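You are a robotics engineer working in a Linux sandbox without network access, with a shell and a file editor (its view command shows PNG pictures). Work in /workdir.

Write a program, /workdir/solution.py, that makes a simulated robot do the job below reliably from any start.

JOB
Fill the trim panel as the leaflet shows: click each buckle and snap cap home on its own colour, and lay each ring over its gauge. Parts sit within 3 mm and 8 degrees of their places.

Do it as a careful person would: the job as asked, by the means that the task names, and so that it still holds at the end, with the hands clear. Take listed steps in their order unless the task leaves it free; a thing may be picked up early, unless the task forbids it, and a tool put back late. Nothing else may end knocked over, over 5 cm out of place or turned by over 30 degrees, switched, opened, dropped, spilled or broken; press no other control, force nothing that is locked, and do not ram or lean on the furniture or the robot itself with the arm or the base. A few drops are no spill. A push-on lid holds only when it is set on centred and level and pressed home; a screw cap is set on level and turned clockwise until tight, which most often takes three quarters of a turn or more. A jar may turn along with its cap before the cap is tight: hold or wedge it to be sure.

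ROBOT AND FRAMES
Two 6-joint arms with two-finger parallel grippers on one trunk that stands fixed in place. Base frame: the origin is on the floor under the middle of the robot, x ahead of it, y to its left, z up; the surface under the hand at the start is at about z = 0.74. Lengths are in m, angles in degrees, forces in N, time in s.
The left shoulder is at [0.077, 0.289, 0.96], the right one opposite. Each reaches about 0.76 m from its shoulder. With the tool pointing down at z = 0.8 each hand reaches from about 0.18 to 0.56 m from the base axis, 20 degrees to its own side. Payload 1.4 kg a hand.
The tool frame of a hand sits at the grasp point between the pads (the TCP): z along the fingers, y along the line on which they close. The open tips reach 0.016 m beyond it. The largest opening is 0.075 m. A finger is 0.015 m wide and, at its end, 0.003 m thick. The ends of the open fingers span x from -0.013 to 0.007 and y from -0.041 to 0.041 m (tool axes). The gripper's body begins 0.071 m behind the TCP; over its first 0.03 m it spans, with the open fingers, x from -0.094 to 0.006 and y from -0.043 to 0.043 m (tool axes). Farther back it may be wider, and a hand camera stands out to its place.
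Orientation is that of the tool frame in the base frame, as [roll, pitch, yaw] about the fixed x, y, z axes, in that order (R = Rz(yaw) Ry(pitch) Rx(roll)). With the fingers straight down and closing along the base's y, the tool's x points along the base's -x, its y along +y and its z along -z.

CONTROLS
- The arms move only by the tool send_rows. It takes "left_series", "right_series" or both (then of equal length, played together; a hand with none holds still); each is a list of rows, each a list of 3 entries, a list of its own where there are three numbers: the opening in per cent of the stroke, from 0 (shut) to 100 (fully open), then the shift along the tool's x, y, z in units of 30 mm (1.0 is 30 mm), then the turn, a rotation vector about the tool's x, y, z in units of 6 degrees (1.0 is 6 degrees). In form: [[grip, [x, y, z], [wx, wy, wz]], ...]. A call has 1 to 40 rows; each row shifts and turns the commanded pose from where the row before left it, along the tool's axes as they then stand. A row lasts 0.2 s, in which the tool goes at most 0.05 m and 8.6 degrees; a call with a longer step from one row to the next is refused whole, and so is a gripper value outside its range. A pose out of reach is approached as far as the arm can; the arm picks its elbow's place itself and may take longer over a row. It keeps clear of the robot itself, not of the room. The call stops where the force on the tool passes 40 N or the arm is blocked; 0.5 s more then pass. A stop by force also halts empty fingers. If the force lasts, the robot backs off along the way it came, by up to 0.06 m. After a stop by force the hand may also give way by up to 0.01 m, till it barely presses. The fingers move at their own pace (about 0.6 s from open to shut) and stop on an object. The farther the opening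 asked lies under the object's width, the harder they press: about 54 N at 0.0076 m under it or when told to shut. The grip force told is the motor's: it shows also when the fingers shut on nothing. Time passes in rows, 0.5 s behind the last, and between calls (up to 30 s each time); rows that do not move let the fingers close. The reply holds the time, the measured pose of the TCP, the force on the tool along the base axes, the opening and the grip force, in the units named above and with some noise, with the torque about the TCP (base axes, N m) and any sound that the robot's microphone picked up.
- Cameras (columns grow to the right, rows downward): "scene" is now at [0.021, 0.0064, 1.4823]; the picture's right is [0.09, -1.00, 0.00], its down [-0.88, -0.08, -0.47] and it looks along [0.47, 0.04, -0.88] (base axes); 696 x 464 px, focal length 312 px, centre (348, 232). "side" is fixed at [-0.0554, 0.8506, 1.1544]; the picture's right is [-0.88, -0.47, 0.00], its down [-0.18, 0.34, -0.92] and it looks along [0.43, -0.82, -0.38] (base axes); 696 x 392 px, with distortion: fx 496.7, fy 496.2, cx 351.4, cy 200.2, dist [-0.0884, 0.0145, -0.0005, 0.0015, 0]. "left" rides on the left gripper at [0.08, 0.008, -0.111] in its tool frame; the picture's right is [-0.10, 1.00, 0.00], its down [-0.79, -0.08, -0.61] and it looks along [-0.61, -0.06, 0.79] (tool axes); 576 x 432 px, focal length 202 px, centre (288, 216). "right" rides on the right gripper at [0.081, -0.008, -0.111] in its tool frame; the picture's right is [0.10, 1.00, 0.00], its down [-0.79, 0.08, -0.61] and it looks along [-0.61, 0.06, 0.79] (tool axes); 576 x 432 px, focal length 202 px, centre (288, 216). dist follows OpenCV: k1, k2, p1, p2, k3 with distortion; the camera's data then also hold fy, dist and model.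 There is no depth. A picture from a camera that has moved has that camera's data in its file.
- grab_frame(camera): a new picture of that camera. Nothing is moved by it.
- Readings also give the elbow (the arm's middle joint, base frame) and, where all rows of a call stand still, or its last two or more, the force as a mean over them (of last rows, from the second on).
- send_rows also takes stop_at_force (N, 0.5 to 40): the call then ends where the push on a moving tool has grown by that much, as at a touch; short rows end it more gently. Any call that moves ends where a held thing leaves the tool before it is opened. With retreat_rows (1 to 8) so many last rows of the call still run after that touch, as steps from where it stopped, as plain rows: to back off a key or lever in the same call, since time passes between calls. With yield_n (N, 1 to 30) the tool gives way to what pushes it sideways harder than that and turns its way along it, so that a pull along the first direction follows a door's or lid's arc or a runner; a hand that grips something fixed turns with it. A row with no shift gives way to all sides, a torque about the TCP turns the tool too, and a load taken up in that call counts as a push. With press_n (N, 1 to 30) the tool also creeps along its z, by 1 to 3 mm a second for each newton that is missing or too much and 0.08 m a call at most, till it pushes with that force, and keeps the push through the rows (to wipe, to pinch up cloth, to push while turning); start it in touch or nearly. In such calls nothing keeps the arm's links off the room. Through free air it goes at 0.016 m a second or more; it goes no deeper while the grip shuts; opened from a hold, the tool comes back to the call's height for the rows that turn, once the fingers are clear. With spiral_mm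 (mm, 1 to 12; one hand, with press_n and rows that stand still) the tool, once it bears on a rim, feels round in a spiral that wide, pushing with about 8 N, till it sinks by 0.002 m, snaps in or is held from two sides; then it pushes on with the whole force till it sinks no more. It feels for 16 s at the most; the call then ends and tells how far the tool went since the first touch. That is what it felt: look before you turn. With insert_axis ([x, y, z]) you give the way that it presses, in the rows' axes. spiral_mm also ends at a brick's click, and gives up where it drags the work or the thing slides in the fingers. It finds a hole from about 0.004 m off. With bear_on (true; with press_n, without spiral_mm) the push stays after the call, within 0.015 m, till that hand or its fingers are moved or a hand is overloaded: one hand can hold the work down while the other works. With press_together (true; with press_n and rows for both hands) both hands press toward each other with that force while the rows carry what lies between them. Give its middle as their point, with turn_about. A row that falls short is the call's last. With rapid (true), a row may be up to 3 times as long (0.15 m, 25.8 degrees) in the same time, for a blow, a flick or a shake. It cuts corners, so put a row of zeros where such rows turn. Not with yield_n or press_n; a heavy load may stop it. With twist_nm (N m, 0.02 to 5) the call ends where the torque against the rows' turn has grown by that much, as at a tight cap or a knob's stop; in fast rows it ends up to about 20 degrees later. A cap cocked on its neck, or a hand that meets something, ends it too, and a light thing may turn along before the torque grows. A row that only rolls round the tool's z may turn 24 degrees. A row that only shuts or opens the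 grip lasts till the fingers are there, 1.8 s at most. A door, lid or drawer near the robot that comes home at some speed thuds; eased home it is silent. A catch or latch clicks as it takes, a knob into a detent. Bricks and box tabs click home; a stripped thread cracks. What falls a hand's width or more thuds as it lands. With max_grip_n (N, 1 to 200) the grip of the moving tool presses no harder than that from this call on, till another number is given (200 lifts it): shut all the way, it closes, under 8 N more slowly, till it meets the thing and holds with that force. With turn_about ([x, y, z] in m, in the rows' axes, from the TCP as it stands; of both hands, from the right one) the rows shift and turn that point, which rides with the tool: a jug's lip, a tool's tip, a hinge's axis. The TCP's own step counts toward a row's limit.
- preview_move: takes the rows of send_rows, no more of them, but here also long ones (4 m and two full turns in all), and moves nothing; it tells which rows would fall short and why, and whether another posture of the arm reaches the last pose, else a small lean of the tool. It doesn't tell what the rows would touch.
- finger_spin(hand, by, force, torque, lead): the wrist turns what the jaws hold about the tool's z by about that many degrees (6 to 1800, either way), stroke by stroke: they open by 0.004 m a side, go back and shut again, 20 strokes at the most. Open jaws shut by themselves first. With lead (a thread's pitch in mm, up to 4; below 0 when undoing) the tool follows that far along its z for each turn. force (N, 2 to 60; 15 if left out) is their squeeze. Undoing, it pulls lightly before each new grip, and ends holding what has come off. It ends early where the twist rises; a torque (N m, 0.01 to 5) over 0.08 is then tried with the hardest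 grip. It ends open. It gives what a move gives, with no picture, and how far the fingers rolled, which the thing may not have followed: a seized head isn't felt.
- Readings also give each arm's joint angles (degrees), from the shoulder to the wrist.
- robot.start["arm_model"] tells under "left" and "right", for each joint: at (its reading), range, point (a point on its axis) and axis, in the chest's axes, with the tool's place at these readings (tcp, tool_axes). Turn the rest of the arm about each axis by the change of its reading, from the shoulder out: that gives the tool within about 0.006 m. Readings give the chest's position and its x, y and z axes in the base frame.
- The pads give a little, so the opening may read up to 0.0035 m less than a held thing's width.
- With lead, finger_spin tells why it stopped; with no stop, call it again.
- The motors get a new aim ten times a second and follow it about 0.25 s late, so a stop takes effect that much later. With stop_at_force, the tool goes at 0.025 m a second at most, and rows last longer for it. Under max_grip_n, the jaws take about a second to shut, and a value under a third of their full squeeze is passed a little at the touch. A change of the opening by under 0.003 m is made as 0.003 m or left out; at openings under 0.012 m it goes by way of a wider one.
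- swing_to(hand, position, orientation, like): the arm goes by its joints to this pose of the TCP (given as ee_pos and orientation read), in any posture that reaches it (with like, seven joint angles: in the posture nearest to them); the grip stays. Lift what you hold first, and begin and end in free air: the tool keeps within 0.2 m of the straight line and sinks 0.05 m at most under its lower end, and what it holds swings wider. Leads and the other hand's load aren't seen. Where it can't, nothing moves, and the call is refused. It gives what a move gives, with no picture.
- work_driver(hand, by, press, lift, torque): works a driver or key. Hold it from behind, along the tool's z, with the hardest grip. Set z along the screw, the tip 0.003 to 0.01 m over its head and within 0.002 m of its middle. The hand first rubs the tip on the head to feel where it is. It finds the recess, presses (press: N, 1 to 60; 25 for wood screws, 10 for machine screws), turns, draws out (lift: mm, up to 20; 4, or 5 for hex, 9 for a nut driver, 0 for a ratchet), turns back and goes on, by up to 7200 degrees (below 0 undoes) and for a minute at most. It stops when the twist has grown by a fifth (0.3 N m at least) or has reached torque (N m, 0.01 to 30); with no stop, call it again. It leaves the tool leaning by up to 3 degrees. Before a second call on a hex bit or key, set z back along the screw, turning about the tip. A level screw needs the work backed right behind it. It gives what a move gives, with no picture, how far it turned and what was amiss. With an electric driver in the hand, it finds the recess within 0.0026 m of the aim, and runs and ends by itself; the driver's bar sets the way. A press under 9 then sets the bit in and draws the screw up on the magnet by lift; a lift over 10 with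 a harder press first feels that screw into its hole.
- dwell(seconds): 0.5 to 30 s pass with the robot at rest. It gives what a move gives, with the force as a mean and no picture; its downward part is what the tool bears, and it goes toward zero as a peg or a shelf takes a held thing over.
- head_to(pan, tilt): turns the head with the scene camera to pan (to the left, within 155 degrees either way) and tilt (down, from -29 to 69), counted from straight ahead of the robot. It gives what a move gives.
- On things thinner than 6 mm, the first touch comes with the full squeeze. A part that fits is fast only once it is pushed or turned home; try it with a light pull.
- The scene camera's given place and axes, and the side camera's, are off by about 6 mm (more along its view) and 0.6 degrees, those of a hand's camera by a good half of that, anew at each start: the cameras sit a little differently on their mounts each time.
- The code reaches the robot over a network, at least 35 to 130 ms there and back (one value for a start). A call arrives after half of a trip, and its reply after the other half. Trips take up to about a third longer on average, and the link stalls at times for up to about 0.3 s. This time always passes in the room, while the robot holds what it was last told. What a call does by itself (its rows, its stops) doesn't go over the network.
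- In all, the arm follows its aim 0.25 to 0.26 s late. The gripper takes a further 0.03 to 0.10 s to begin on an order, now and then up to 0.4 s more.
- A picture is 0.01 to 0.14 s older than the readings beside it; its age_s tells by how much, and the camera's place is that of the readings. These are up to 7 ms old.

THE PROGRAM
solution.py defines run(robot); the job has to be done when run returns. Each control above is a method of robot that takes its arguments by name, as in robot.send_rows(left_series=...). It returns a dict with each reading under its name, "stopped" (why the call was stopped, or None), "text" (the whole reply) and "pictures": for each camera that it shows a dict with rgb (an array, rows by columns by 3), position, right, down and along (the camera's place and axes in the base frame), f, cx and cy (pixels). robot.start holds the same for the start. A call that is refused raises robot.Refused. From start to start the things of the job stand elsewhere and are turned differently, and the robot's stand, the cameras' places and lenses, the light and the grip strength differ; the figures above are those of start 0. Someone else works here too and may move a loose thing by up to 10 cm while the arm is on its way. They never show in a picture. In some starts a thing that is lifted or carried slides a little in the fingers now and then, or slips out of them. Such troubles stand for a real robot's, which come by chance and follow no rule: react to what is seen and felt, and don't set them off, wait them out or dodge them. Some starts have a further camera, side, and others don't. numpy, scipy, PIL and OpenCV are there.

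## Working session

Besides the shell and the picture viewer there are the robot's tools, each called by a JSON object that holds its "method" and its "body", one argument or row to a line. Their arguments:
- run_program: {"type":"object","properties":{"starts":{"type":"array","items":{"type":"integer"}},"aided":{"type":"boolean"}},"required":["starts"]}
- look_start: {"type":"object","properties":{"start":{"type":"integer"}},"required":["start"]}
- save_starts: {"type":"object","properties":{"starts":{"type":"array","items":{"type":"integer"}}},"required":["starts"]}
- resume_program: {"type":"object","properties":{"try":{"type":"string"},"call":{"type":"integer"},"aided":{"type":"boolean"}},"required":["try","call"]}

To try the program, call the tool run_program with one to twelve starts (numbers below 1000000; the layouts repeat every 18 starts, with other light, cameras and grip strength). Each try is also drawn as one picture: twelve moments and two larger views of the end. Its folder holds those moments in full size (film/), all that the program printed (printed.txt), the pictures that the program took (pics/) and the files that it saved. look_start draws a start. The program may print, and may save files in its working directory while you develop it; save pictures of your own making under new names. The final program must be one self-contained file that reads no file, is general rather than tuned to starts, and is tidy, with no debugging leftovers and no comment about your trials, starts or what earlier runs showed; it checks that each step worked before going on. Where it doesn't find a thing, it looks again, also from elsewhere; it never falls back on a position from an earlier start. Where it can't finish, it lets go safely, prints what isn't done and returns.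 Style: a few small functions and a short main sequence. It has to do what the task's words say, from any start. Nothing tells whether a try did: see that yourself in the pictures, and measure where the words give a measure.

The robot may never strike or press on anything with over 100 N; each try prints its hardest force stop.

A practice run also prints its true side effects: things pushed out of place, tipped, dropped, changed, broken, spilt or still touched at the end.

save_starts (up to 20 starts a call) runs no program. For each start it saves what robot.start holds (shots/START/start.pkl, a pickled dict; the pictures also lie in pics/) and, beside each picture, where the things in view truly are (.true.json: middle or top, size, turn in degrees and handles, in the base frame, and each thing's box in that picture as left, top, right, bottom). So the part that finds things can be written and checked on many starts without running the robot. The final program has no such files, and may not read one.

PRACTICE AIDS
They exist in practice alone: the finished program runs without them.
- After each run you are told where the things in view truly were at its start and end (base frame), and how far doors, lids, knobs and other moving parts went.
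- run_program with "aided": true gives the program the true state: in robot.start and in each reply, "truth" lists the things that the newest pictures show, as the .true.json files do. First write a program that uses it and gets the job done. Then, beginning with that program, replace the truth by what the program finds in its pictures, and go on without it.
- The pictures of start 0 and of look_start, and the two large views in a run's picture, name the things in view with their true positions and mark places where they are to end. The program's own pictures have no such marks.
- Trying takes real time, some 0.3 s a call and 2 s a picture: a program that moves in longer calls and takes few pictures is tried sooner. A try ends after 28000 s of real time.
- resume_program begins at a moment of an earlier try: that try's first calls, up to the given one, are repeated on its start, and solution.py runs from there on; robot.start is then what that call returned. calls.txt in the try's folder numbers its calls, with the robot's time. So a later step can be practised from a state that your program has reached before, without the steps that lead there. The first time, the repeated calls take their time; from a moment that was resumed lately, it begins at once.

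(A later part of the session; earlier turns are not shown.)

```bash
cd /workdir; wc -l src/*.py xl.py; cat src/a_kin.py src/b_models.py
```

```text
  105 src/a_kin.py
  193 src/b_models.py
  214 src/c_vision.py
  251 src/d_hand.py
  114 src/e_cell.py
  234 src/f_skills.py
  110 xl.py
 1221 total
from collections import namedtuple

import cv2
import numpy as np
from numpy.linalg import inv, norm, solve

# ---------------------------------------------------------------- geometry

def shift(x=0.0, y=0.0, z=0.0):
    T = np.eye(4)
    T[:3, 3] = x, y, z
    return T


def spin(x=0.0, y=0.0, z=0.0):
    """Turn given as a rotation vector."""
    T = np.eye(4)
    T[:3, :3] = cv2.Rodrigues(np.radians([x, y, z], dtype=float))[0]
    return T


def twist(v):
    return shift(*v[:3]) @ spin(*v[3:])


def untwist(T):
    R = T[:3, :3]
    axis = np.array([R[2, 1] - R[1, 2], R[0, 2] - R[2, 0], R[1, 0] - R[0, 1]]) / 2
    angle = np.degrees(np.arctan2(norm(axis), (np.trace(R) - 1) / 2))
    return np.r_[T[:3, 3], axis * angle / max(norm(axis), 1e-12)]


def apply(T, points):
    return np.asarray(points) @ T[:3, :3].T + T[:3, 3]


def between(A, B, share):
    """The pose at this share of the straight way from A to B."""
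    return A @ twist(share * untwist(inv(A) @ B))


def derivative(function, x, step=1e-3):
    """How the pose function(x) twists, in its own axes, with each entry of x."""
    back = inv(function(x))
    return np.array([untwist(back @ function(x + step * e)) / step for e in np.eye(len(x))]).T


def heading(T):
    return np.degrees(np.arctan2(T[1, 0], T[0, 0]))


def level(T, z):
    """The pose laid flat at the height z."""
    return shift(*T[:2, 3], z) @ spin(z=heading(T))


def facing(yaw=0.0, tilt=0.0):
    """Tool axes with the fingers down, turned by yaw and leaning forward by tilt."""
    return spin(z=yaw) @ spin(y=180 - tilt)


# ---------------------------------------------------------------- arms

UPPER_ARM, FOREARM, WRIST, PALM, ASIDE = 264.0, 252.24, 74.0, 166.3, 44.0
ARM_BASE = {"left": (60, 300, 960), "right": (60, -300, 960)}


def forward(q):
    """Pose of the TCP, seen from the arm's base, at the joint angles q."""
    T = spin(z=q[0]) @ shift(x=20) @ spin(y=q[1]) @ shift(z=UPPER_ARM) @ spin(y=q[2]) @ shift(z=FOREARM)
    return T @ spin(y=q[3]) @ shift(z=WRIST) @ spin(x=q[4]) @ spin(z=q[5]) @ shift(ASIDE, 0, PALM)


def backward(T):
    """Joint angles for one or many poses of the TCP; the elbow's is negative where the pose is too far."""
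    X, Y, Z = np.moveaxis(T[..., :3, :], (-2, -1), (0, 1))
    x, y, z = (row[3] - ASIDE * row[0] - PALM * row[2] for row in (X, Y, Z))
    yaw = np.arctan2(y, x)
    ahead, across = X * np.cos(yaw) + Y * np.sin(yaw), Y * np.cos(yaw) - X * np.sin(yaw)
    pitch = np.arctan2(ahead[2], Z[2]) % (2 * np.pi)
    out, up = np.hypot(x, y) - 20 - WRIST * np.sin(pitch), z - WRIST * np.cos(pitch)
    c = (out ** 2 + up ** 2 - UPPER_ARM ** 2 - FOREARM ** 2) / (2 * UPPER_ARM * FOREARM)
    elbow = np.arccos(np.clip(c, -1, 1)) - np.arccosh(np.maximum(c, 1))
    shoulder = np.arctan2(out, up) - np.arctan2(FOREARM * np.sin(elbow), UPPER_ARM + FOREARM * np.cos(elbow))
    side, roll = -np.arcsin(np.clip(across[2], -1, 1)), np.arctan2(across[0], across[1])
    return np.degrees([yaw, shoulder, elbow, pitch - shoulder - elbow, side, roll])


def read_pose(reply, side):
    roll, pitch, yaw = reply[side + "_orientation"]
    place = 1000 * np.array(reply[side + "_ee_pos"]) - ARM_BASE[side]
    return shift(*place) @ spin(z=yaw) @ spin(y=pitch) @ spin(x=roll)


def rows_along(poses, grip):
    """Rows of send_rows that lead through the poses, none of them too long."""
    rows = []
    for A, B in zip(poses, poses[1:]):
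        way = untwist(inv(A) @ B)
        count = int(max(norm(way[:3]) / 48, norm(way[3:]) / 8.3)) + 1
        for i in range(count):
            step = untwist(inv(between(A, B, i / count)) @ between(A, B, (i + 1) / count))
            rows.append([grip, (step[:3] / 30).tolist(), (step[3:] / 6).tolist()])
    return rows

# ---------------------------------------------------------------- what things look like

PAINT = {name: np.array(rgb, np.float32) for name, rgb in dict(
    table=(100, 127, 108), panel=(180, 170, 152), tray=(130, 124, 122), strip=(100, 98, 100), orange=(200, 115, 70),
    blue=(52, 70, 130), red=(160, 48, 48), white=(200, 198, 185), green=(52, 118, 64), black=(55, 53, 52),
    yellow=(190, 160, 50), gold=(185, 155, 75), silver=(195, 192, 185), dark=(0, 0, 0)).items()}
SHADES = dict(table=(0.55, 0.75, 1), panel=(0.8, 1), tray=(0.85, 1.1), orange=(1,), white=(0.9, 1.15), black=(0.5, 1.1),
              **dict.fromkeys(("blue", "red", "green", "yellow"), (0.4, 0.7, 1, 1.3)))
SHEEN = dict(blue=55, red=65, green=45, yellow=50, black=35)
LOOKS = [(name, PAINT[name] * shade) for name, shades in SHADES.items() for shade in shades]
LOOKS += [(name, PAINT[name] + sheen) for name, sheen in SHEEN.items()]
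TABLE_Z, RAIL_Z = -8.0, 6.5
SOCKETS = {c: (-81.5, 66.0 * (2.5 - i)) for i, c in enumerate("blue red white green black yellow".split())}
STUDS = {c: (18.4, 66.1 * (2.5 - i)) for i, c in enumerate("yellow green red black blue white".split())}
GAUGES = {s: (77.5, 80.1 * (2 - i)) for i, s in enumerate("round D square triangle oval".split())}


def arc(radius, start=0, end=360, x=0.0, y=0.0):
    angles = np.radians(np.linspace(start, end, 37))
    return np.c_[x + radius * np.cos(angles), y + radius * np.sin(angles)]


def box(x0, x1, y0, y1):
    return np.array([(x0, y0), (x1, y0), (x1, y1), (x0, y1), (x0, y0)], float)


def rounded(corners, radius):
    """Closed anticlockwise line at this distance round the corners."""
    cloud = np.concatenate([arc(radius) + corner for corner in corners]).astype(np.float32)
    hull = cv2.convexHull(cloud)[:, 0].astype(float)
    return np.vstack([hull, hull[:1]])


def trace(line, spacing):
    """Evenly spaced points of a line, and its direction at each."""
    line = np.asarray(line, float)
    steps = np.diff(line, axis=0)
    run = np.r_[0, np.cumsum(norm(steps, axis=1))]
    count = max(1, round(run[-1] / spacing))
    at = (np.arange(count) + 0.5) * run[-1] / count
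    i = np.searchsorted(run, at) - 1
    along = steps[i] / norm(steps[i], axis=1, keepdims=True)
    return line[i] + along * (at - run[i])[:, None], along


def edges(line, spacing, profile, inside, outside):
    """Edge points of a body to the left of a flat line. Of the profile's (outward, height) a picture shows the
    outermost. Gives these places, the edge's direction, its outward normal and the colours on both sides."""
    points, along = (np.pad(a, ((0, 0), (0, 1))) for a in trace(line, spacing))
    outward = np.cross(along, (0, 0, 1))
    profile = np.array(profile, float)[np.arange(8) % len(profile)]
    places = points[:, None] + outward[:, None] * profile[:, :1] + profile[:, 1:] * (0, 0, 1)
    return places, along, outward, np.tile([PAINT[inside], PAINT[outside]], (len(points), 1, 1))


def joined(models):
    return tuple(np.concatenate(arrays) for arrays in zip(*models))


GAUGE_LINES = {
    "round": arc(16.8),
    "D": np.vstack([(-10.9, -15.8), arc(15.8, -90, 90, -4.5), (-10.9, 15.8), (-10.9, -15.8)]),
    "square": box(-13.5, 13.5, -13.5, 13.5),
    "triangle": np.array([(-11.9, -20.7), (24, 0), (-11.9, 20.7), (-11.9, -20.7)]),
    "oval": rounded([(0, -11.8), (0, 11.8)], 6.9)}


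def panel_model():
    parts = [edges(box(-117.1, 117.1, -209.5, 209.5), 14, [(0, 0)], "panel", "table"),
             edges(box(2.4, 34.2, -200, 200), 14, [(0, 0.6), (0, 1.9)], "strip", "panel")]
    for colour, (x, y) in SOCKETS.items():
        for side in ([(x + 2, y - 17.8), (x + 30, y - 17.8)], [(x + 30, y + 17.8), (x + 2, y + 17.8)]):
            parts.append(edges(side, 6, [(0, 0.7), (0, 12)], colour, "panel"))
    for colour, (x, y) in STUDS.items():
        parts.append(edges(arc(13.2, x=x, y=y), 7, [(0, 3)], colour, "strip"))
    for shape, place in GAUGES.items():
        parts.append(edges(GAUGE_LINES[shape] + place, 8, [(0, 0), (0, 5.2), (-1.4, 6.6)], "orange", "panel"))
    return joined(parts)


def mirrored(*lines):
    return [half for line in lines for half in (np.array(line, float), (np.array(line) * (1, -1))[::-1])]


def tongue_model(colour):
    """A buckle's tongue: the prongs point along x from the front of its body."""
    body, bar = [(0, 1), (0, 11.25)], [(0, 3.2), (0, 8.8)]
    rear, window = [(-25.6, 11), (-25.6, -11)], [[(-8.5, 10), (-8.5, -10)], *mirrored([(-9.5, -13.4), (-20.5, -13.4)])]
    sides = mirrored([(-25.6, -14), (-25.6, -17)], [(-24, -17.8), (-1, -17.8)], [(0, -17), (0, -14.5)], [(0, -8.5), (0, -4)])
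    prongs = mirrored([(5, -13.3), (10, -13.3)], [(14.5, -15.5), (22, -13.2)], [(22, -9.9), (8, -9.9)], [(8, -2.2), (19, -2.2)])
    return joined([*(edges(line, 2.5, body, colour, "table") for line in sides),
                   *(edges(line, 2.5, bar, colour, "table") for line in [rear, [(21.9, -1), (21.9, 1)], *prongs]),
                   *(edges(line, 3, bar[1:], colour, "dark") for line in (rear, [(-21.9, -10), (-21.9, 10)])),
                   *(edges(line, 3.5, body[1:], colour, "dark") for line in window)])


def cap_model(colour):
    return edges(arc(9.75), 2.2, [(0, 0.4), (0, 8.7), (-1.2, 9.9)], colour, "table")


RING_PAINTS = dict(round="silver", D="gold", square="black", triangle="silver", oval="gold")
RING_LINES = {
    "round": arc(20.95),
    "D": rounded([(-9.95, -15.3), (-9.95, 15.3), *(arc(15.3, -90, 90) * (1.12, 1) - (6.9, 0))], 5.35),
    "square": rounded(box(-10.4, 10.4, -10.4, 10.4), 7.0),
    "triangle": rounded([(-9.55, -16.5), (19.1, 0), (-9.55, 16.5)], 6.4),
    "oval": rounded([(0, -12), (0, 12)], 10.9)}


def ring_model(shape):
    """Of a shiny wire only the crown shows, as its lower part mirrors what it lies on."""
    paint, line = RING_PAINTS[shape], RING_LINES[shape]
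    crown = [(1.15, 3.85), (1.35, 3.95), (1.55, 4.2), (1.63, 4.65), (1.5, 5.15), (1.2, 5.65), (0.7, 6), (0.1, 6.15)]
    profile = arc(2.7, -80, 80, y=2.9)[1::5] if paint == "black" else crown
    return joined([edges(side, 3.2, profile, paint, "tray") for side in (line, line[::-1])])


PANEL = panel_model()
TIP = (5, 0, 16.3)
FINGER = np.array([(5.69, 21.27, -45.01), (5.55, 7.44, -11.67), (5.39, 2.82, 14.96),
                   (4.86, 0.4, 16.48), (-7.53, -0.18, 13.75), (-44.65, 1.66, -29.18)])


def finger_lines(width):
    return [(FINGER + (0, width / 2, 0)) * (1, side, 1) for side in (-1, 1)]


def finger_model(width):
    parts = []
    for side, line in zip((-1, 1), finger_lines(width)):
        for piece, outward in ((line[:3], side), (line[3:], -side)):
            points, along = trace(piece, 4)
            parts.append((points[:, None], along, np.tile((0.0, outward, 0), (len(points), 1)),
                          np.tile([PAINT["dark"], PAINT["tray"]], (len(points), 1, 1))))
    return joined(parts)


def depth_in_panel(x, y):
    """How far inside the outline of the panel and its two tabs a point lies."""
    return np.maximum(np.minimum(117 - abs(x), 210 - abs(y)), np.minimum(12 - abs(x), 233 - abs(y)))


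Grasp = namedtuple("Grasp", "tool width awkward")


class Part:
    """A loose part. Its frame lies at its underside; pose is where it was last seen, goal where it belongs.
    It is alike after a turn by period, may rest at the levels and is gripped with the fingertips at the height tip.
    grips are the turns of the fingers, each with their shift forward and how awkward that is. clarity is how much of
    its outline shows against the table; ajar tells that it was left at its place but not home."""
    levels, holes, wire, hook = (TABLE_Z, 0.0), [], 0, 5

    def __init__(self, name, paint, model, goal):
        self.name, self.paint, self.model, self.goal = name, paint, model, goal
        self.pose, self.done, self.ajar, self.mirages = None, False, False, []
        self.clarity = 0.75 if paint == "green" else 1.0
        self.radius = norm(self.outline, axis=1).max() + self.wire / 2
        self.hull = np.vstack([np.insert(self.outline * 1.1, 2, z, axis=1) for z in (0, self.height)])
        self.alike = np.array([spin(z=turn) for turn in range(0, 360, self.period)])
        self.grasps = [self.grasp(*grip, tilt) for grip in self.grips for tilt in range(-8, 51, 2)]

    def grasp(self, turn, forward, awkward, tilt):
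        across, T = self.outline @ spin(z=turn)[:2, 1], facing(0, tilt) @ shift(z=-10.5)
        middle = shift(forward, (across.max() + across.min()) / 2, self.tip - apply(T, TIP)[2])
        return Grasp(spin(z=turn) @ middle @ T, np.ptp(across) + self.wire, awkward + ((tilt - 6) / 26) ** 2)


class Tongue(Part):
    period, tip, height, grips, holes = 360, 1.5, 12, [(0, -13, 0), (180, 13, 1)], [box(-13.5, -10, -12.5, 12.5)]
    outline = np.vstack(mirrored([(-28, -17.8), (0, -17.8), (0, -13.5), (12.5, -15), (24, -12.5), (24, -9.5), (0, -9.5),
                                  (0, -2.5), (21, -2.5)]))

    def __init__(self, colour):
        super().__init__(colour + " buckle", colour, tongue_model(colour), shift(*SOCKETS[colour], 0))


class Cap(Part):
    period, tip, height, hook, grips, outline = 15, 1.5, 10, 14, [(0, 0, 0), (0, -3, 2)], arc(9.75)

    def __init__(self, colour):
        super().__init__(colour + " cap", colour, cap_model(colour), shift(*STUDS[colour], 3))


class Ring(Part):
    levels, tip, height, wire = (RAIL_Z, TABLE_Z, 0.0), -1.5, 5, 5

    def __init__(self, shape):
        self.outline, self.period = RING_LINES[shape], dict(round=15, square=90, triangle=120, oval=180, D=360)[shape]
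        self.grips = dict(round=[(0, 0, 0)], square=[(0, 0, 0), (0, -8, 2)], oval=[(0, 0, 0), (90, 0, 0)],
                          triangle=[(0, -9.5, 2), (30, 0, 0), (-30, 0, 0)],
                          D=[(0, -8, 0), (12, -6, 1), (-12, -6, 1), (24, -4, 2), (-24, -4, 2), (180, 8, 0)])[shape]
        super().__init__(shape + " ring", RING_PAINTS[shape], ring_model(shape), shift(*GAUGES[shape], 0))
```

```bash
cd /workdir; cat src/c_vision.py
```

```text
# ---------------------------------------------------------------- seeing

def sample(image, uv, quality=cv2.INTER_CUBIC):
    return cv2.remap(image, uv.astype(np.float32), None, quality, borderMode=cv2.BORDER_REPLICATE)


def camera_pose(picture):
    u, _, v = np.linalg.svd(np.array([picture["right"], picture["down"], picture["along"]]).T)
    T = shift(*1000 * np.array(picture["position"]))
    T[:3, :3] = u @ v
    return T


class View:
    """A picture, balanced on the table's green, with its camera's pose and the pixels that don't count."""

    def __init__(self, picture, pose):
        image = picture["rgb"].astype(np.float32)
        r, g, b = np.moveaxis(image, -1, 0)
        table = (g > 1.1 * r) & (g > 1.04 * b) & (g > 70) & (b > 0.9 * r)
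        self.gain = PAINT["table"] / (np.median(image[table], axis=0) if table.mean() > 0.01 else 1.3 * PAINT["table"])
        self.image = image * self.gain
        self.f, self.centre, self.pose = picture["f"], np.array([picture["cx"], picture["cy"]]) - 0.5, pose
        self.hidden = np.pad(np.zeros(np.subtract(g.shape, 8), np.uint8), 4, constant_values=1)

    def pixels(self, points):
        return self.f * points[..., :2] / np.maximum(points[..., 2:], 5) + self.centre

    def hide(self, points, margin=2):
        """Leave out what lies behind these points of the camera's frame."""
        hull = cv2.convexHull(np.round(self.pixels(points.reshape(-1, 3))).astype(np.int32))
        cv2.fillConvexPoly(self.hidden, hull, 1)
        cv2.polylines(self.hidden, [hull], True, 1, 2 * margin)

    def shows(self, uv):
        return sample(self.hidden, uv, cv2.INTER_NEAREST) == 0


def silhouette(view, model, T):
    """For a model at T before the camera: its edge points, their pixels, and the outward normals in the picture."""
    places, along, outward, _ = model
    seen = apply(T, places)
    across = np.cross(seen[:, 0], along @ T[:3, :3].T)
    across *= np.where((across * (outward @ T[:3, :3].T)).sum(1) > 0, 1, -1)[:, None]
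    points = places[np.arange(len(seen)), np.einsum("nkj,nj->nk", seen, across).argmax(1)]
    return points, view.pixels(apply(T, points)), across[:, :2] / norm(across[:, :2], axis=1, keepdims=True)


def contrast(view, model):
    """For each edge, the mix of colours that rises from its outside to its inside. Shade on the table is left out."""
    inside, outside = np.minimum(model[3], 255 * view.gain).transpose(1, 0, 2)
    green = PAINT["table"] / norm(PAINT["table"])
    on_table = (model[3][:, 1] == PAINT["table"]).all(1, keepdims=True)
    step = inside - outside - on_table * np.outer((inside - outside) @ green, green)
    size = norm(step, axis=1, keepdims=True) + 1
    return step / size * np.clip(35 / size, 1, 2.5)


def rise(change, colour_step):
    """How strongly a change of colour speaks for an edge; a change of another kind than expected counts less."""
    return np.maximum((change * colour_step).sum(-1), 0.3 * norm(change, axis=-1))


def find_edges(view, uv, normal, colour_step, span):
    """How far along its normal each edge shows, within span pixels, and how much to trust it."""
    reach = np.arange(-span - 0.5, span + 0.51, 0.25)
    line = uv[:, None] + normal[:, None] * reach[:, None]
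    colours = sum(sample(view.image, line + k * normal[:, None, ::-1] * (-1, 1)) for k in (-1, 0, 1)) / 3
    slope = rise(cv2.GaussianBlur(colours[:, :-4] - colours[:, 4:], (7, 1), 1.3), colour_step[:, None])
    before, peak, after, reach = slope[:, :-2], slope[:, 1:-1], slope[:, 2:], reach[3:-3]
    worth = np.where((peak >= before) & (peak >= after), peak, 0) * np.exp(-0.5 * (reach / span) ** 2)
    best = np.arange(len(uv)), worth.argmax(1)
    offset = reach[best[1]] + 0.125 * (before - after)[best] / np.minimum((before + after - 2 * peak)[best], -1e-3)
    visible = view.shows(line[:, [0, len(reach) // 2, -1]]).all(1)
    return offset, np.clip((worth[best] - 3) / 12, 0, 1) * visible, visible


def hunt(view, model, T, cov):
    """Rough poses: of many drawn round T, a few different ones whose edges show best."""
    soft, draw = cv2.GaussianBlur(view.image, (0, 0), 1.5), np.random.default_rng(0)
    points, _, normal = silhouette(view, model, T)
    step, root, best = contrast(view, model), np.linalg.cholesky(cov + 1e-6 * np.eye(6)), np.zeros((1, 6))
    for spread, count in ((1.3, 1500), (0.35, 800), (0.12, 400)):
        drawn = np.vstack([best, best[draw.integers(len(best), size=count)] + spread * draw.normal(size=(count, 6))])
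        moves = (drawn @ root.T)[:, None]
        uv = view.pixels(apply(T, points + moves[..., :3] + np.cross(np.radians(moves[..., 3:]), points)))
        change = sample(soft, uv - 1.5 * normal, cv2.INTER_LINEAR) - sample(soft, uv + 1.5 * normal, cv2.INTER_LINEAR)
        score = ((np.minimum(rise(change, step), 15) + np.clip((change * step).sum(-1), -5, 5)) * view.shows(uv)).sum(1)
        score, chosen = score - 2 * (drawn ** 2).sum(1), []
        for _ in range(4):
            chosen.append(score.argmax())
            score[abs(uv - uv[chosen[-1]]).mean((1, 2)) < 2] = -1e6
        best = drawn[chosen]
    return [T @ twist(root @ d) for d in best]


def refine(view, model, pose, T, prior):
    """Draw the pose onto the nearest edges, holding it near T with the weight prior."""
    for span in (4, 4, 3, 2.5, 2, 2):
        points, uv, normal = silhouette(view, model, pose)
        offset, trust, visible = find_edges(view, uv, normal, contrast(view, model), span)
        seen = apply(pose, points)
        depth = np.maximum(seen[:, 2:], 5)
        slope = view.f / depth * np.c_[normal, -(normal * seen[:, :2] / depth).sum(1)] @ pose[:3, :3]
        J, astray, move = np.c_[slope, np.radians(np.cross(points, slope))], untwist(inv(T) @ pose), np.zeros(6)
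        for _ in range(4):
            weight = trust / (1 + ((offset - J @ move) / (span / 4)) ** 2) / 0.6 ** 2
            told = J.T @ (J * weight[:, None])
            move = solve(told + prior, J.T @ (weight * offset) - prior @ astray)
        pose = pose @ twist(move)
    agree = (abs(offset - J @ move) < 0.8) & (trust > 0.1)
    share = agree.sum() / max(visible.sum(), 0.25 * len(uv))
    return share - 0.004 * astray @ prior @ astray, (pose, told, share)


def align(view, model, T, cov):
    """Lay a model, expected at T before the camera, on the picture's edges. cov is the doubt about T in its own axes.
    Gives the pose, what the picture tells about it (as inverse covariance) and the share of edges that agree."""
    prior = inv(cov + 1e-6 * np.eye(6))
    fits = [refine(view, model, T, T, prior)]
    if fits[0][0] < 0.85:
        fits += [refine(view, model, pose, T, prior) for pose in hunt(view, model, T, cov)]
    return max(fits, key=lambda fit: fit[0])[1]


class Map:
    """A view laid flat on a level plane, with the rows along x and the columns along y."""

    def __init__(self, view, region, z, step):
        self.step, white = step, 255 * view.gain
        self.x, self.y = np.meshgrid(np.arange(*region[:2], step), np.arange(*region[2:], step), indexing="ij")
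        uv = view.pixels(apply(inv(view.pose), np.dstack([self.x, self.y, np.full(self.x.shape, z)])))
        self.shown, self.image = view.shows(uv), sample(view.image, uv)
        tones, near = tone(self.image), dict.fromkeys(SHADES, 0)
        for name, colour in LOOKS:
            near[name] += 1 / (((tones - tone(np.minimum(colour, white))[:, None, None]) ** 2).sum(0) + 0.003) ** 2
        total = sum(near.values())
        self.like = {name: (n / total * self.shown).astype(np.float32) for name, n in near.items()}

    def ridges(self, paint):
        """How much thin wires of this paint stand out, from -1 to 1."""
        level = self.image @ np.float32(dict(gold=(0.5, 0.5, -1), silver=(0.3, 0, 0.7), black=(-0.6, -0.3, -0.6))[paint])
        return np.tanh((level - cv2.GaussianBlur(level, (0, 0), 7 / self.step)) / 45) * self.shown

    def stencil(self, lines, yaw, solid=True):
        """How much of each pixel these shapes cover, and weights for a window round them."""
        size = int((max(norm(line, axis=1).max() for line in lines) + 12) / self.step)
        shape = np.zeros((8 * size + 4, 8 * size + 4), np.uint8)
        corners = [np.round(4 * (line @ spin(z=yaw)[:2, :2].T / self.step + size) + 1.5)[:, ::-1].astype(np.int32)
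                   for line in lines]
        cv2.fillPoly(shape, corners, 1) if solid else cv2.polylines(shape, corners, True, 1, int(18 / self.step))
        window = cv2.distanceTransform(1 - shape, cv2.DIST_L2, 3) * self.step / 4 < 11
        shape, window = (cv2.resize(mask.astype(np.float32), None, fx=0.25, fy=0.25, interpolation=cv2.INTER_AREA)
                         for mask in (shape, window))
        return cv2.GaussianBlur(shape, (0, 0), 1.2 / self.step), window / window.sum()

    def peaks(self, scores, yaws, count):
        """The highest of these scores, well apart, each with its level pose."""
        best, found = np.max(scores, axis=0), []
        for _ in range(count):
            at = np.unravel_index(best.argmax(), best.shape)
            yaw = yaws[np.argmax([score[at] for score in scores])]
            found.append((best[at], shift(self.x[at], self.y[at]) @ spin(z=yaw)))
            best[np.hypot(self.x - self.x[at], self.y - self.y[at]) < 20] = -1
        return found

    def matches(self, part, avoid, on_panel):
        """The places on the panel, or off it, that look most like the part, apart from the places to avoid."""
        allowed = self.shown & ((depth_in_panel(self.x, self.y) > -3) == on_panel)
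        for x, y, reach in avoid:
            allowed &= np.hypot(self.x - x, self.y - y) > reach
        ground = self.like["table"] + self.like["tray"] + self.like["panel"] * on_panel + ~self.shown
        solid, yaws = not isinstance(part, Ring), np.arange(0, part.period - 5, 10.0)
        clue = self.like[part.paint] if solid else self.ridges(part.paint)
        setting = np.minimum(cv2.GaussianBlur(ground, (0, 0), 20 / self.step) + 0.5, 1 - 0.3 * on_panel) * allowed
        return self.peaks([correlation(clue, *self.stencil([part.outline, *part.holes], yaw, solid)) * setting for yaw in yaws],
                          yaws, 2)


def correlation(image, shape, window):
    shape = shape - (shape * window).sum()
    spread = cv2.filter2D(image ** 2, -1, window) - cv2.filter2D(image, -1, window) ** 2
    return cv2.filter2D(image, -1, shape * window) / np.sqrt((spread + 0.05) * (shape ** 2 * window).sum())


def tone(rgb):
    """Colour as two hues and a brightness that counts less, as shade changes it."""
    r, g, b = np.moveaxis(np.log(np.maximum(rgb, 0) + 20), -1, 0)
    return np.stack([r - g, (r + g) / 2 - b, (r + g + b) / 7])


def doubt(*spreads):
    return np.diag(np.square(spreads, dtype=float))


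def carried(cov, T):
    """The doubt about a pose A, as the doubt about A @ T."""
    J = derivative(lambda x: twist(x) @ T, np.zeros(6))
    return J @ cov @ J.T


def find_panel(picture):
    """The panel's pose in the robot's frame from a picture of the head camera, or None."""
    view = View(picture, camera_pose(picture))
    flat = Map(view, (200, 900, -500, 500), 754, 2.5)
    gauges, yaws = [GAUGE_LINES[s] + (0, y) for s, (_, y) in GAUGES.items()], np.arange(-40, 41, 2.0)
    scores = [correlation(flat.like["orange"], *flat.stencil(gauges, yaw)) for yaw in yaws]
    row = flat.peaks(scores, yaws, 1)[0][1]
    rough = inv(view.pose) @ row @ shift(-77.5, 0, 740 - TABLE_Z)
    cov = carried(doubt(6, 6, 10, 0.6, 0.6, 0.6), rough) + doubt(3, 3, 1, 0.1, 0.1, 1)
    pose, _, share = align(view, PANEL, rough, cov)
    return view.pose @ pose if share > 0.4 else None
```

```bash
cd /workdir; cat src/d_hand.py
```

```text
# ---------------------------------------------------------------- moving

STIFFNESS = np.array([80, 80, 80, 12, 10, 10]) * 1000 * np.pi / 180
PARKED = np.array([62.0, 0, 105, 75, 0, 0])
WRIST_JOINTS = np.array([0, 0, 0, 1, 1, 1])
CARRY_Z, TOO_HARD = 38, 100


def weight_moments(q):
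    """Roughly what the arm's weight asks of the shoulder, the elbow and the wrist, in N m."""
    upper, fore, _ = np.sin(np.radians(np.cumsum(q[1:4])))
    hand = apply(forward(q * (0, 1, 1, 1, 1, 1)), (-30, 0, -110))[0] - 20 - UPPER_ARM * upper - FOREARM * fore
    return np.cumsum([0.0088 * hand, 4.95 * fore, 8.0 * upper])[::-1]


def lead(q, way):
    """How far the command must run ahead of the joints to move them this way against their friction."""
    band = np.array([0.4, 0.1 + 0.15 * abs(weight_moments(q)[0]), 0.85, 0.55, 0.55, 0.5])
    return (0, -0.05, -0.3, 0, 0, 0) + band * np.sign(way) * (abs(way) > 0.05)


class Hand:
    """One arm. It learns from its camera how its true pose differs from the readings, and works in the panel's frame.
    The state holds the base's place (3), joint offsets (6), sag (3), the camera's mount (6) and passing errors (6)."""

    def __init__(self, robot, side):
        self.robot, self.side, self.outward = robot, side, 1 if side == "left" else -1
        self.opening, self.held, self.play, self.clicked, self.adrift = 75, None, np.zeros(6), False, True
        self.read(robot.start)
        self.aim, self.base = self.q.copy(), shift(*ARM_BASE[side])
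        self.given_mount = inv(self.base @ read_pose(robot.start, side)) @ camera_pose(robot.start["pictures"][side])
        self.state = np.r_[np.zeros(9), 0.04, 0.17, 0.55, np.zeros(12)]
        self.cov = doubt(10, 10, 2, 1.5, 1, 1.2, 2.5, 2.5, 2.5, .05, .1, .4, 2.5, 2.5, 4, .35, .35, .35, *[0.1] * 6)

    def read(self, reply):
        self.reply, self.width = reply, 1000 * reply[self.side + "_width"]
        self.clicked |= any(sound in str(reply.get("heard")) for sound in ("click", "snap"))
        a, mirror = reply[self.side + "_joint angles"], -self.outward
        q = np.array([mirror * a[0], a[1], a[3] - 13.76, a[4] + 13.76, mirror * (a[5] - 90), mirror * a[6]])
        J = derivative(forward, q)[:3]
        self.q = q + J.T @ solve(J @ J.T + 4 * np.eye(3), (inv(forward(q)) @ read_pose(reply, self.side))[:3, 3])

    def errors(self, q, state):
        return state[3:9] + state[18:] + self.play + np.r_[0, state[9:12] * weight_moments(q), 0, 0]

    def pose(self, q=None, state=None):
        """Where the TCP truly is at the readings q."""
        q, state = self.q if q is None else q, self.state if state is None else state
        return shift(*state[:3]) @ self.base @ forward(q + self.errors(q, state))

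    def mount(self, state=None):
        return self.given_mount @ twist((self.state if state is None else state)[12:18])

    def joints(self, T):
        """The readings at which the TCP truly is at T."""
        true = backward(inv(shift(*self.state[:3]) @ self.base) @ T)
        return true - self.errors(true - self.errors(true, self.state), self.state)

    def bearing(self, T):
        x, y = T[:2, 3] - self.base[:2, 3]
        return np.degrees(np.arctan2(y, x))

    def distance(self, T):
        return norm(T[..., :2, 3] - self.base[:2, 3], axis=-1)

    def strain(self, T):
        """How hard it is to hold the tool at these poses, with the camera above the work and ahead of the chest,
        and the gripper's body clear of the leaflet behind the panel."""
        q, camera, front = backward(inv(self.base) @ T), T @ self.given_mount[:, 3], T[..., 0, :] @ (-94, 0, -71, 1)
        ahead = camera @ inv(self.base)[0]
        beyond = np.max([16 - q[2], q[3] - 92, abs(q[4]) - 65, abs(q[5]) - 100, 21 - camera[..., 2], 143 - ahead], axis=0)
        near = [(55 - q[2]) / 12, abs(q[4]) / 30, abs(q[5]) / 70, np.minimum(front - 125, 70) / 15, (165 - ahead) / 12]
        return (np.maximum(near, 0) ** 2).sum(0) + (beyond > 0) * (TOO_HARD + 3 * beyond)

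    def vantage(self, place, turn=0, tilt=12):
        """Readings with the tool at this place, leaning by about tilt if it can."""
        tilts = np.arange(-9, 50, 3)
        poses = np.array([place @ facing(self.bearing(place) + turn, t) for t in tilts])
        return self.joints(poses[np.argmin(self.strain(poses) + ((tilts - tilt) / 15) ** 2)])

    def height(self, q=None):
        return apply(self.pose(q), TIP)[2]

    def raised(self, q, z):
        """These readings with the shoulder turned till the fingertips are at the height z."""
        step = np.eye(6)[1]
        for _ in range(3):
            q = q + step * (z - self.height(q)) / (self.height(q + step) - self.height(q))
        return q

    def send(self, aims, rest=1, **options):
        """Command these joint angles in turn."""
        poses = [forward(q) for q in [self.aim, *aims, *[aims[-1]] * rest]]
        rows, before = rows_along(poses, self.opening / 0.75), self.q
        for i in range(0, len(rows), 40):
            self.read(self.robot.send_rows(**{self.side + "_series": rows[i:i + 40]}, **options))
            if self.reply["stopped"]:
                break
        self.aim = self.q.copy() if self.reply["stopped"] else np.array(aims[-1])
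        self.adrift |= bool(self.reply["stopped"])
        self.play = np.clip(self.play - (self.q - before) * (abs(self.q - before) > 0.08), -0.1, 0.1)
        keep = np.r_[np.ones(18), np.full(6, np.exp(-norm(self.q - before) / 30))]
        self.state, self.cov = self.state * keep, self.cov * np.outer(keep, keep) + np.diag(1 - keep ** 2) * 0.1 ** 2
        return not self.reply["stopped"]

    def anchor(self):
        """Rows count from the last command, which a stop of either arm resets. Give the arm a known one again."""
        T, self.aim, self.adrift = shift(*ARM_BASE[self.side]) @ forward(self.q), self.q.copy(), False
        angles = [np.degrees(np.arctan2(T[2, 1], T[2, 2])), -np.degrees(np.arcsin(T[2, 0])), heading(T)]
        self.read(self.robot.swing_to(hand=self.side, position=(T[:3, 3] / 1000).tolist(), orientation=[*map(float, angles)],
                                      like=self.reply[self.side + "_joint angles"]))

    def follow(self, path, rest=1):
        return self.send([q + lead(q, q - before) for before, q in zip([self.q, *path], path)], rest)

    def go(self, q, pace=6.0):
        return self.follow(steps(self.q, q, pace))

    def lift(self, z):
        return self.height() > z - 5 or self.go(self.raised(self.q, z), 2)

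    def travel(self, q, z):
        """Up, across to the readings q at a safe height, and down till the fingertips are at the height z."""
        clear = max(CARRY_Z, z + 12)
        if self.lift(CARRY_Z):
            if self.adrift:
                self.anchor()
            line = steps(self.q, self.raised(q, clear), 5)
            heights = np.linspace(self.height(), clear, len(line) + 1)[1:]
            return self.follow(list(map(self.raised, line, heights))) and self.go(self.raised(q, z), 2)

    def park(self):
        parked = PARKED * (self.outward, 1, 1, 1, 1, 1)
        if norm(self.q - parked) > 5:
            self.lift(CARRY_Z + 25)
            self.go(parked, 8)
        self.adrift = True

    def grip(self, opening):
        self.opening = min(opening, 75)
        return self.send([self.aim], 2)

    def holding(self):
        return self.held is not None and self.width > 10

    def landing(self, frame, goal):
        """The readings that bring this frame of the tool onto the goal by the shoulder and the wrist alone."""
        q, joints, ways = self.q.copy(), [1, 3, 4, 5], [0, 1, 2, 5]
        for _ in range(3):
            J = derivative(lambda x: self.pose(x) @ frame, q)
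            q[joints] += solve(J[np.ix_(ways, joints)], untwist(inv(self.pose(q) @ frame) @ goal)[ways])
        return q

    def relax(self):
        """Aim at where the joints are, so that their friction holds them there."""
        return self.send([self.q + lead(self.q, np.zeros(6))])

    def steer(self, frame, goal, tolerance):
        """Turn the wrist so that the shoulder alone can lower the frame onto the goal. Its joints stick, so it is
        jogged by short pulses. Tells whether it was there already."""
        for count in range(9):
            way = (self.landing(frame, goal) - self.q) * WRIST_JOINTS
            way *= abs(way) * (0, 0, 0, 4.4, 3.1, 0.6) > tolerance
            if not way.any():
                break
            rest = np.where(WRIST_JOINTS, self.q, self.aim) if count else self.q + lead(self.q, np.zeros(6))
            self.send([rest + np.sign(way) * (1.1 + 0.05 * count) + np.clip(2.6 * way, -3.3, 3.3), rest + way])
        return count == 0

    def lower(self, z):
        """Down by the shoulder till the fingertips are at the height z or rest on something."""
        for _ in range(6):
            before = self.height()
            if before < z + 0.6:
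                break
            step = self.raised(self.q, z + 0.3 * max(0, before - z - 3)) - self.q
            aim = self.q + step + lead(self.q, step)
            aim[1] = max(aim[1], self.aim[1] + 0.15)
            if not self.send([aim]) or aim[1] - self.q[1] > lead(self.q, step)[1] + 0.6:
                break

    def give(self, q, force):
        """How far the soft joints give when the fingertips push with this force."""
        J = derivative(lambda x: self.pose(x) @ shift(*TIP), q)[:3]
        return np.degrees(J.T @ self.pose(q)[:3, :3].T @ force) / STIFFNESS

    def press(self, direction, forces):
        """Push in short strokes of growing force till something clicks home. Tells whether it did."""
        for force in forces:
            if self.clicked:
                break
            q, give = self.q.copy(), self.give(self.q, force * np.array(direction))
            self.send([q + give, q + give, q + give * 3 / force])
        return self.clicked

    def rub(self, push, force):
        """Push down lightly and circle with up to this force, so that a part drops where it fits."""
        turns = np.radians(np.arange(0, 1080, 72))
        sizes = force * np.r_[np.linspace(0.5, 1, len(turns) - 1), 0]
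        return self.send([self.q + self.give(self.q, (size * np.cos(a), size * np.sin(a), -push)) + lead(self.q, np.eye(6)[1])
                          for a, size in zip(turns, sizes)])

    def slide(self, T, force, sway=0.0):
        """Move the tool straight to the pose T, pushing with this force and swaying to both sides with that one."""
        start = self.pose()
        path = [self.joints(between(start, T, share)) for share in np.linspace(0, 1, int(norm((T - start)[:3, 3]) / 3) + 2)]
        forces = force + np.outer(np.sin((np.arange(len(path)) + 0.5) * np.pi / 2), (0, sway, 0))
        return self.send([q + self.give(q, f) + lead(q, (path[-1] - path[0]) / 4) for q, f in zip(path, forces)])

    def look(self):
        picture = self.robot.grab_frame(camera=self.side)["pictures"][self.side]
        q = backward(inv(shift(*ARM_BASE[self.side])) @ camera_pose(picture) @ inv(self.given_mount))
        view = View(picture, self.pose(q) @ self.mount())
        view.q = q
        return view

    def cover(self, view):
        """Leave the gripper out of a view."""
        for line in finger_lines(self.width):
            view.hide(apply(inv(self.mount()), line), 3)
        view.hidden[280:, 130:460] = 1
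        return view

    def learn(self, view, model, placed, slack):
        """Lay the model, expected at placed(state) before the camera but for the doubt slack, on the picture's edges,
        and correct the state by it. Gives the model's pose before the camera and the share of edges that agree."""
        J = derivative(placed, self.state)
        pose, told, share = align(view, model, placed(self.state), J @ self.cov @ J.T + slack)
        if share > 0.55:
            state = self.state
            for _ in range(3):
                J = derivative(placed, state)
                cov = J @ self.cov @ J.T + slack
                state = self.state + self.cov @ J.T @ solve(cov + 1e-6 * np.eye(6), untwist(
                    inv(placed(state)) @ pose) + J @ (state - self.state))
            gain = self.cov @ J.T @ solve(np.eye(6) + told @ cov, told)
            self.state, self.cov = state, self.cov - gain @ J @ self.cov
            view.pose = self.pose(view.q) @ self.mount()
        return pose, share

    def sight(self, view, model, T, slack):
        """Find a model that is expected at T in the panel's frame. Gives its pose and the share of edges that agree."""
        pose, share = self.learn(view, model, lambda state: inv(self.pose(view.q, state) @ self.mount(state)) @ T, slack)
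        return view.pose @ pose, share


def steps(start, end, pace):
    count = int(max(abs((end - start) * (1.5, 1.5, 1, 0.7, 0.7, 0.7))) / pace) + 1
    return list(np.linspace(start, end, count + 1)[1:])
```

```bash
cd /workdir; cat src/e_cell.py
```

```text
# ---------------------------------------------------------------- the work place

EXACT = doubt(0.1, 0.1, 0.1, 0.02, 0.02, 0.02)
TABLE = (-228, 280, -640, 640)
HEAD_POSES = (0, 58), (12, 54), (-12, 62), (-20, 52), (20, 60)


class Cell:
    """The robot, the panel and the parts."""

    def __init__(self, robot):
        self.robot, self.hands = robot, [Hand(robot, "left"), Hand(robot, "right")]
        self.parts = [*map(Tongue, SOCKETS), *map(Cap, STUDS), *map(Ring, GAUGES)]
        self.panel = self.scene = None

    def park(self, but=None):
        for hand in self.hands:
            if hand is not but:
                hand.park()

    def survey(self, number=0):
        """Look at the table with the head camera, the arms out of the way. Tells whether the panel showed."""
        self.park()
        for pan, tilt in np.roll(HEAD_POSES, -number, axis=0).tolist():
            self.robot.head_to(pan=pan, tilt=tilt)
            picture = self.robot.grab_frame(camera="scene")["pictures"]["scene"]
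            panel = find_panel(picture)
            if panel is not None:
                self.panel, self.scene = panel, View(picture, inv(panel) @ camera_pose(picture))
                return True
        return False

    def calibrate(self, hand):
        """Look at the fingers and the panel from several sides, to learn where the hand truly is."""
        hand.base = inv(level(self.panel, 740 - TABLE_Z)) @ hand.base
        for x, y, z, turn, tilt in ((-60, 60, 130, 0, 15), (-100, 0, 75, 20, 8), (20, 130, 70, -20, 38), (-120, 140, 60, 10, 0)):
            hand.go(hand.vantage(shift(x, y * hand.outward, z), turn * hand.outward, tilt))
            view = hand.look()
            hand.learn(view, finger_model(hand.width), lambda state: inv(hand.mount(state)), EXACT)
            hand.sight(hand.cover(view), PANEL, np.eye(4), EXACT)
        hand.park()

    def look(self, hand, part):
        """A view from the hand, placed by the panel where that shows. The parts in place are left out of it."""
        view = hand.cover(hand.look())
        for other in self.parts:
            if other.done and other is not part:
                view.hide(apply(inv(view.pose) @ other.goal, other.hull), 1)
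        hidden = view.hidden.copy()
        view.hide(apply(inv(view.pose) @ (part.pose if hand.held is None else hand.pose() @ hand.held), part.hull), 4)
        hand.sight(view, PANEL, np.eye(4), EXACT)
        view.hidden = hidden
        return view

    def candidates(self, view, part, region, step):
        """Poses at which the part may be in this view, with their scores, the likeliest first."""
        avoid = [(*other.goal[:2, 3], other.radius) for other in self.parts if other.done] + part.mirages
        avoid += [(x + dx, y, 20) for x, y in SOCKETS.values() for dx in (14, 36)] + [(x, y, 9) for x, y in STUDS.values()]
        found = [(score, shift(z=z) @ T) for z in part.levels
                 for score, T in Map(view, region, z + 0.6 * part.height, step).matches(part, avoid, z == 0)]
        return sorted((f for f in found if f[0] > 0.15), key=lambda f: -f[0])

    def room(self, part, points):
        """How far these points of the table are from its edge and from all things but this part."""
        flat = Map(self.scene, TABLE, TABLE_Z, 3)
        own = np.hypot(flat.x - part.pose[0, 3], flat.y - part.pose[1, 3]) < part.radius + 12
        free = ((flat.like["table"] > 0.5) | own) & (depth_in_panel(flat.x, flat.y) < 0)
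        room = 3 * cv2.distanceTransform(cv2.medianBlur(free.astype(np.uint8), 3), cv2.DIST_L2, 5)
        return sample(room, (points - TABLE[::2])[..., ::-1] / 3, cv2.INTER_LINEAR)

    def rests(self, part):
        """Poses across the table at which the part could be put down, and how cramped each is."""
        points = np.mgrid[-420:421:20, -197:100:6][::-1].transpose(1, 2, 0)
        spare = self.room(part, points) - part.radius
        cramped = (np.maximum(0, 26 - spare) / 5) ** 2 + 30 * (spare < 10) + abs(points[..., 0] + 160) / 100
        turns = [spin(z=turn) for turn in range(-90, min(91, part.period - 90), 15)]
        poses = [shift(*row[i], TABLE_Z) @ turn for row, i in zip(points, cramped.argmin(1)) for turn in turns]
        return np.array(poses), np.repeat(cramped.min(1), len(turns))


# ---------------------------------------------------------------- planning

Move = namedtuple("Move", "cost hand grasp start end final")
RELAY_COST = 6


def holds(hand, part, places):
    """The strain of holding the part, by place, by turn that leaves it the same, and by grasp."""
    tools, widths, awkward = map(np.array, zip(*part.grasps))
    tools = places[:, None, None] @ part.alike[:, None] @ tools
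    corners = np.array([[(x, side * (w / 2 + 12), 10.5, 1) for x in (-10.5, 7) for side in (-1, 1)] for w in widths])
    x, y, z = np.moveaxis(tools[..., :3, :] @ corners.transpose(0, 2, 1), -2, 0)
    on_edge = np.clip(depth_in_panel(x, y).max(-1) + 4, 0, 12) ** 2 / 2 * (places[:, None, None, 2, 3] < -4)
    return hand.strain(tools) + awkward + on_edge


def plan(cell, part):
    """The easiest next move of the part: to its goal, or to a rest from which it can be brought there better."""
    rests, cramped = cell.rests(part)
    ends, moves = np.array([part.goal, *rests]), []
    put = np.array([holds(hand, part, ends) for hand in cell.hands])
    put[:, 0] += [(max(0, np.degrees(np.arccos(-grasp.tool[2, 2])) - 34) / 4) ** 2 for grasp in part.grasps]
    least = put.min(2)
    onward = np.r_[0, (least[:, 1:] + least[:, :1]).min((0, 2)) + cramped + RELAY_COST]
    for i, hand in enumerate(cell.hands):
        take = holds(hand, part, part.pose[None])[0]
        total = take.min(0) + least[i] + onward[:, None]
        end, k = np.unravel_index(total.argmin(), total.shape)
        too_far = take.min() > TOO_HARD and hand.distance(part.pose) > 600
        start = None if too_far else part.pose @ part.alike[take[:, k].argmin()]
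        moves.append(Move(total.min(), hand, part.grasps[k], start, ends[end] @ part.alike[put[i, end, :, k].argmin()], end == 0))
    return min(moves, key=lambda move: move.cost)
```

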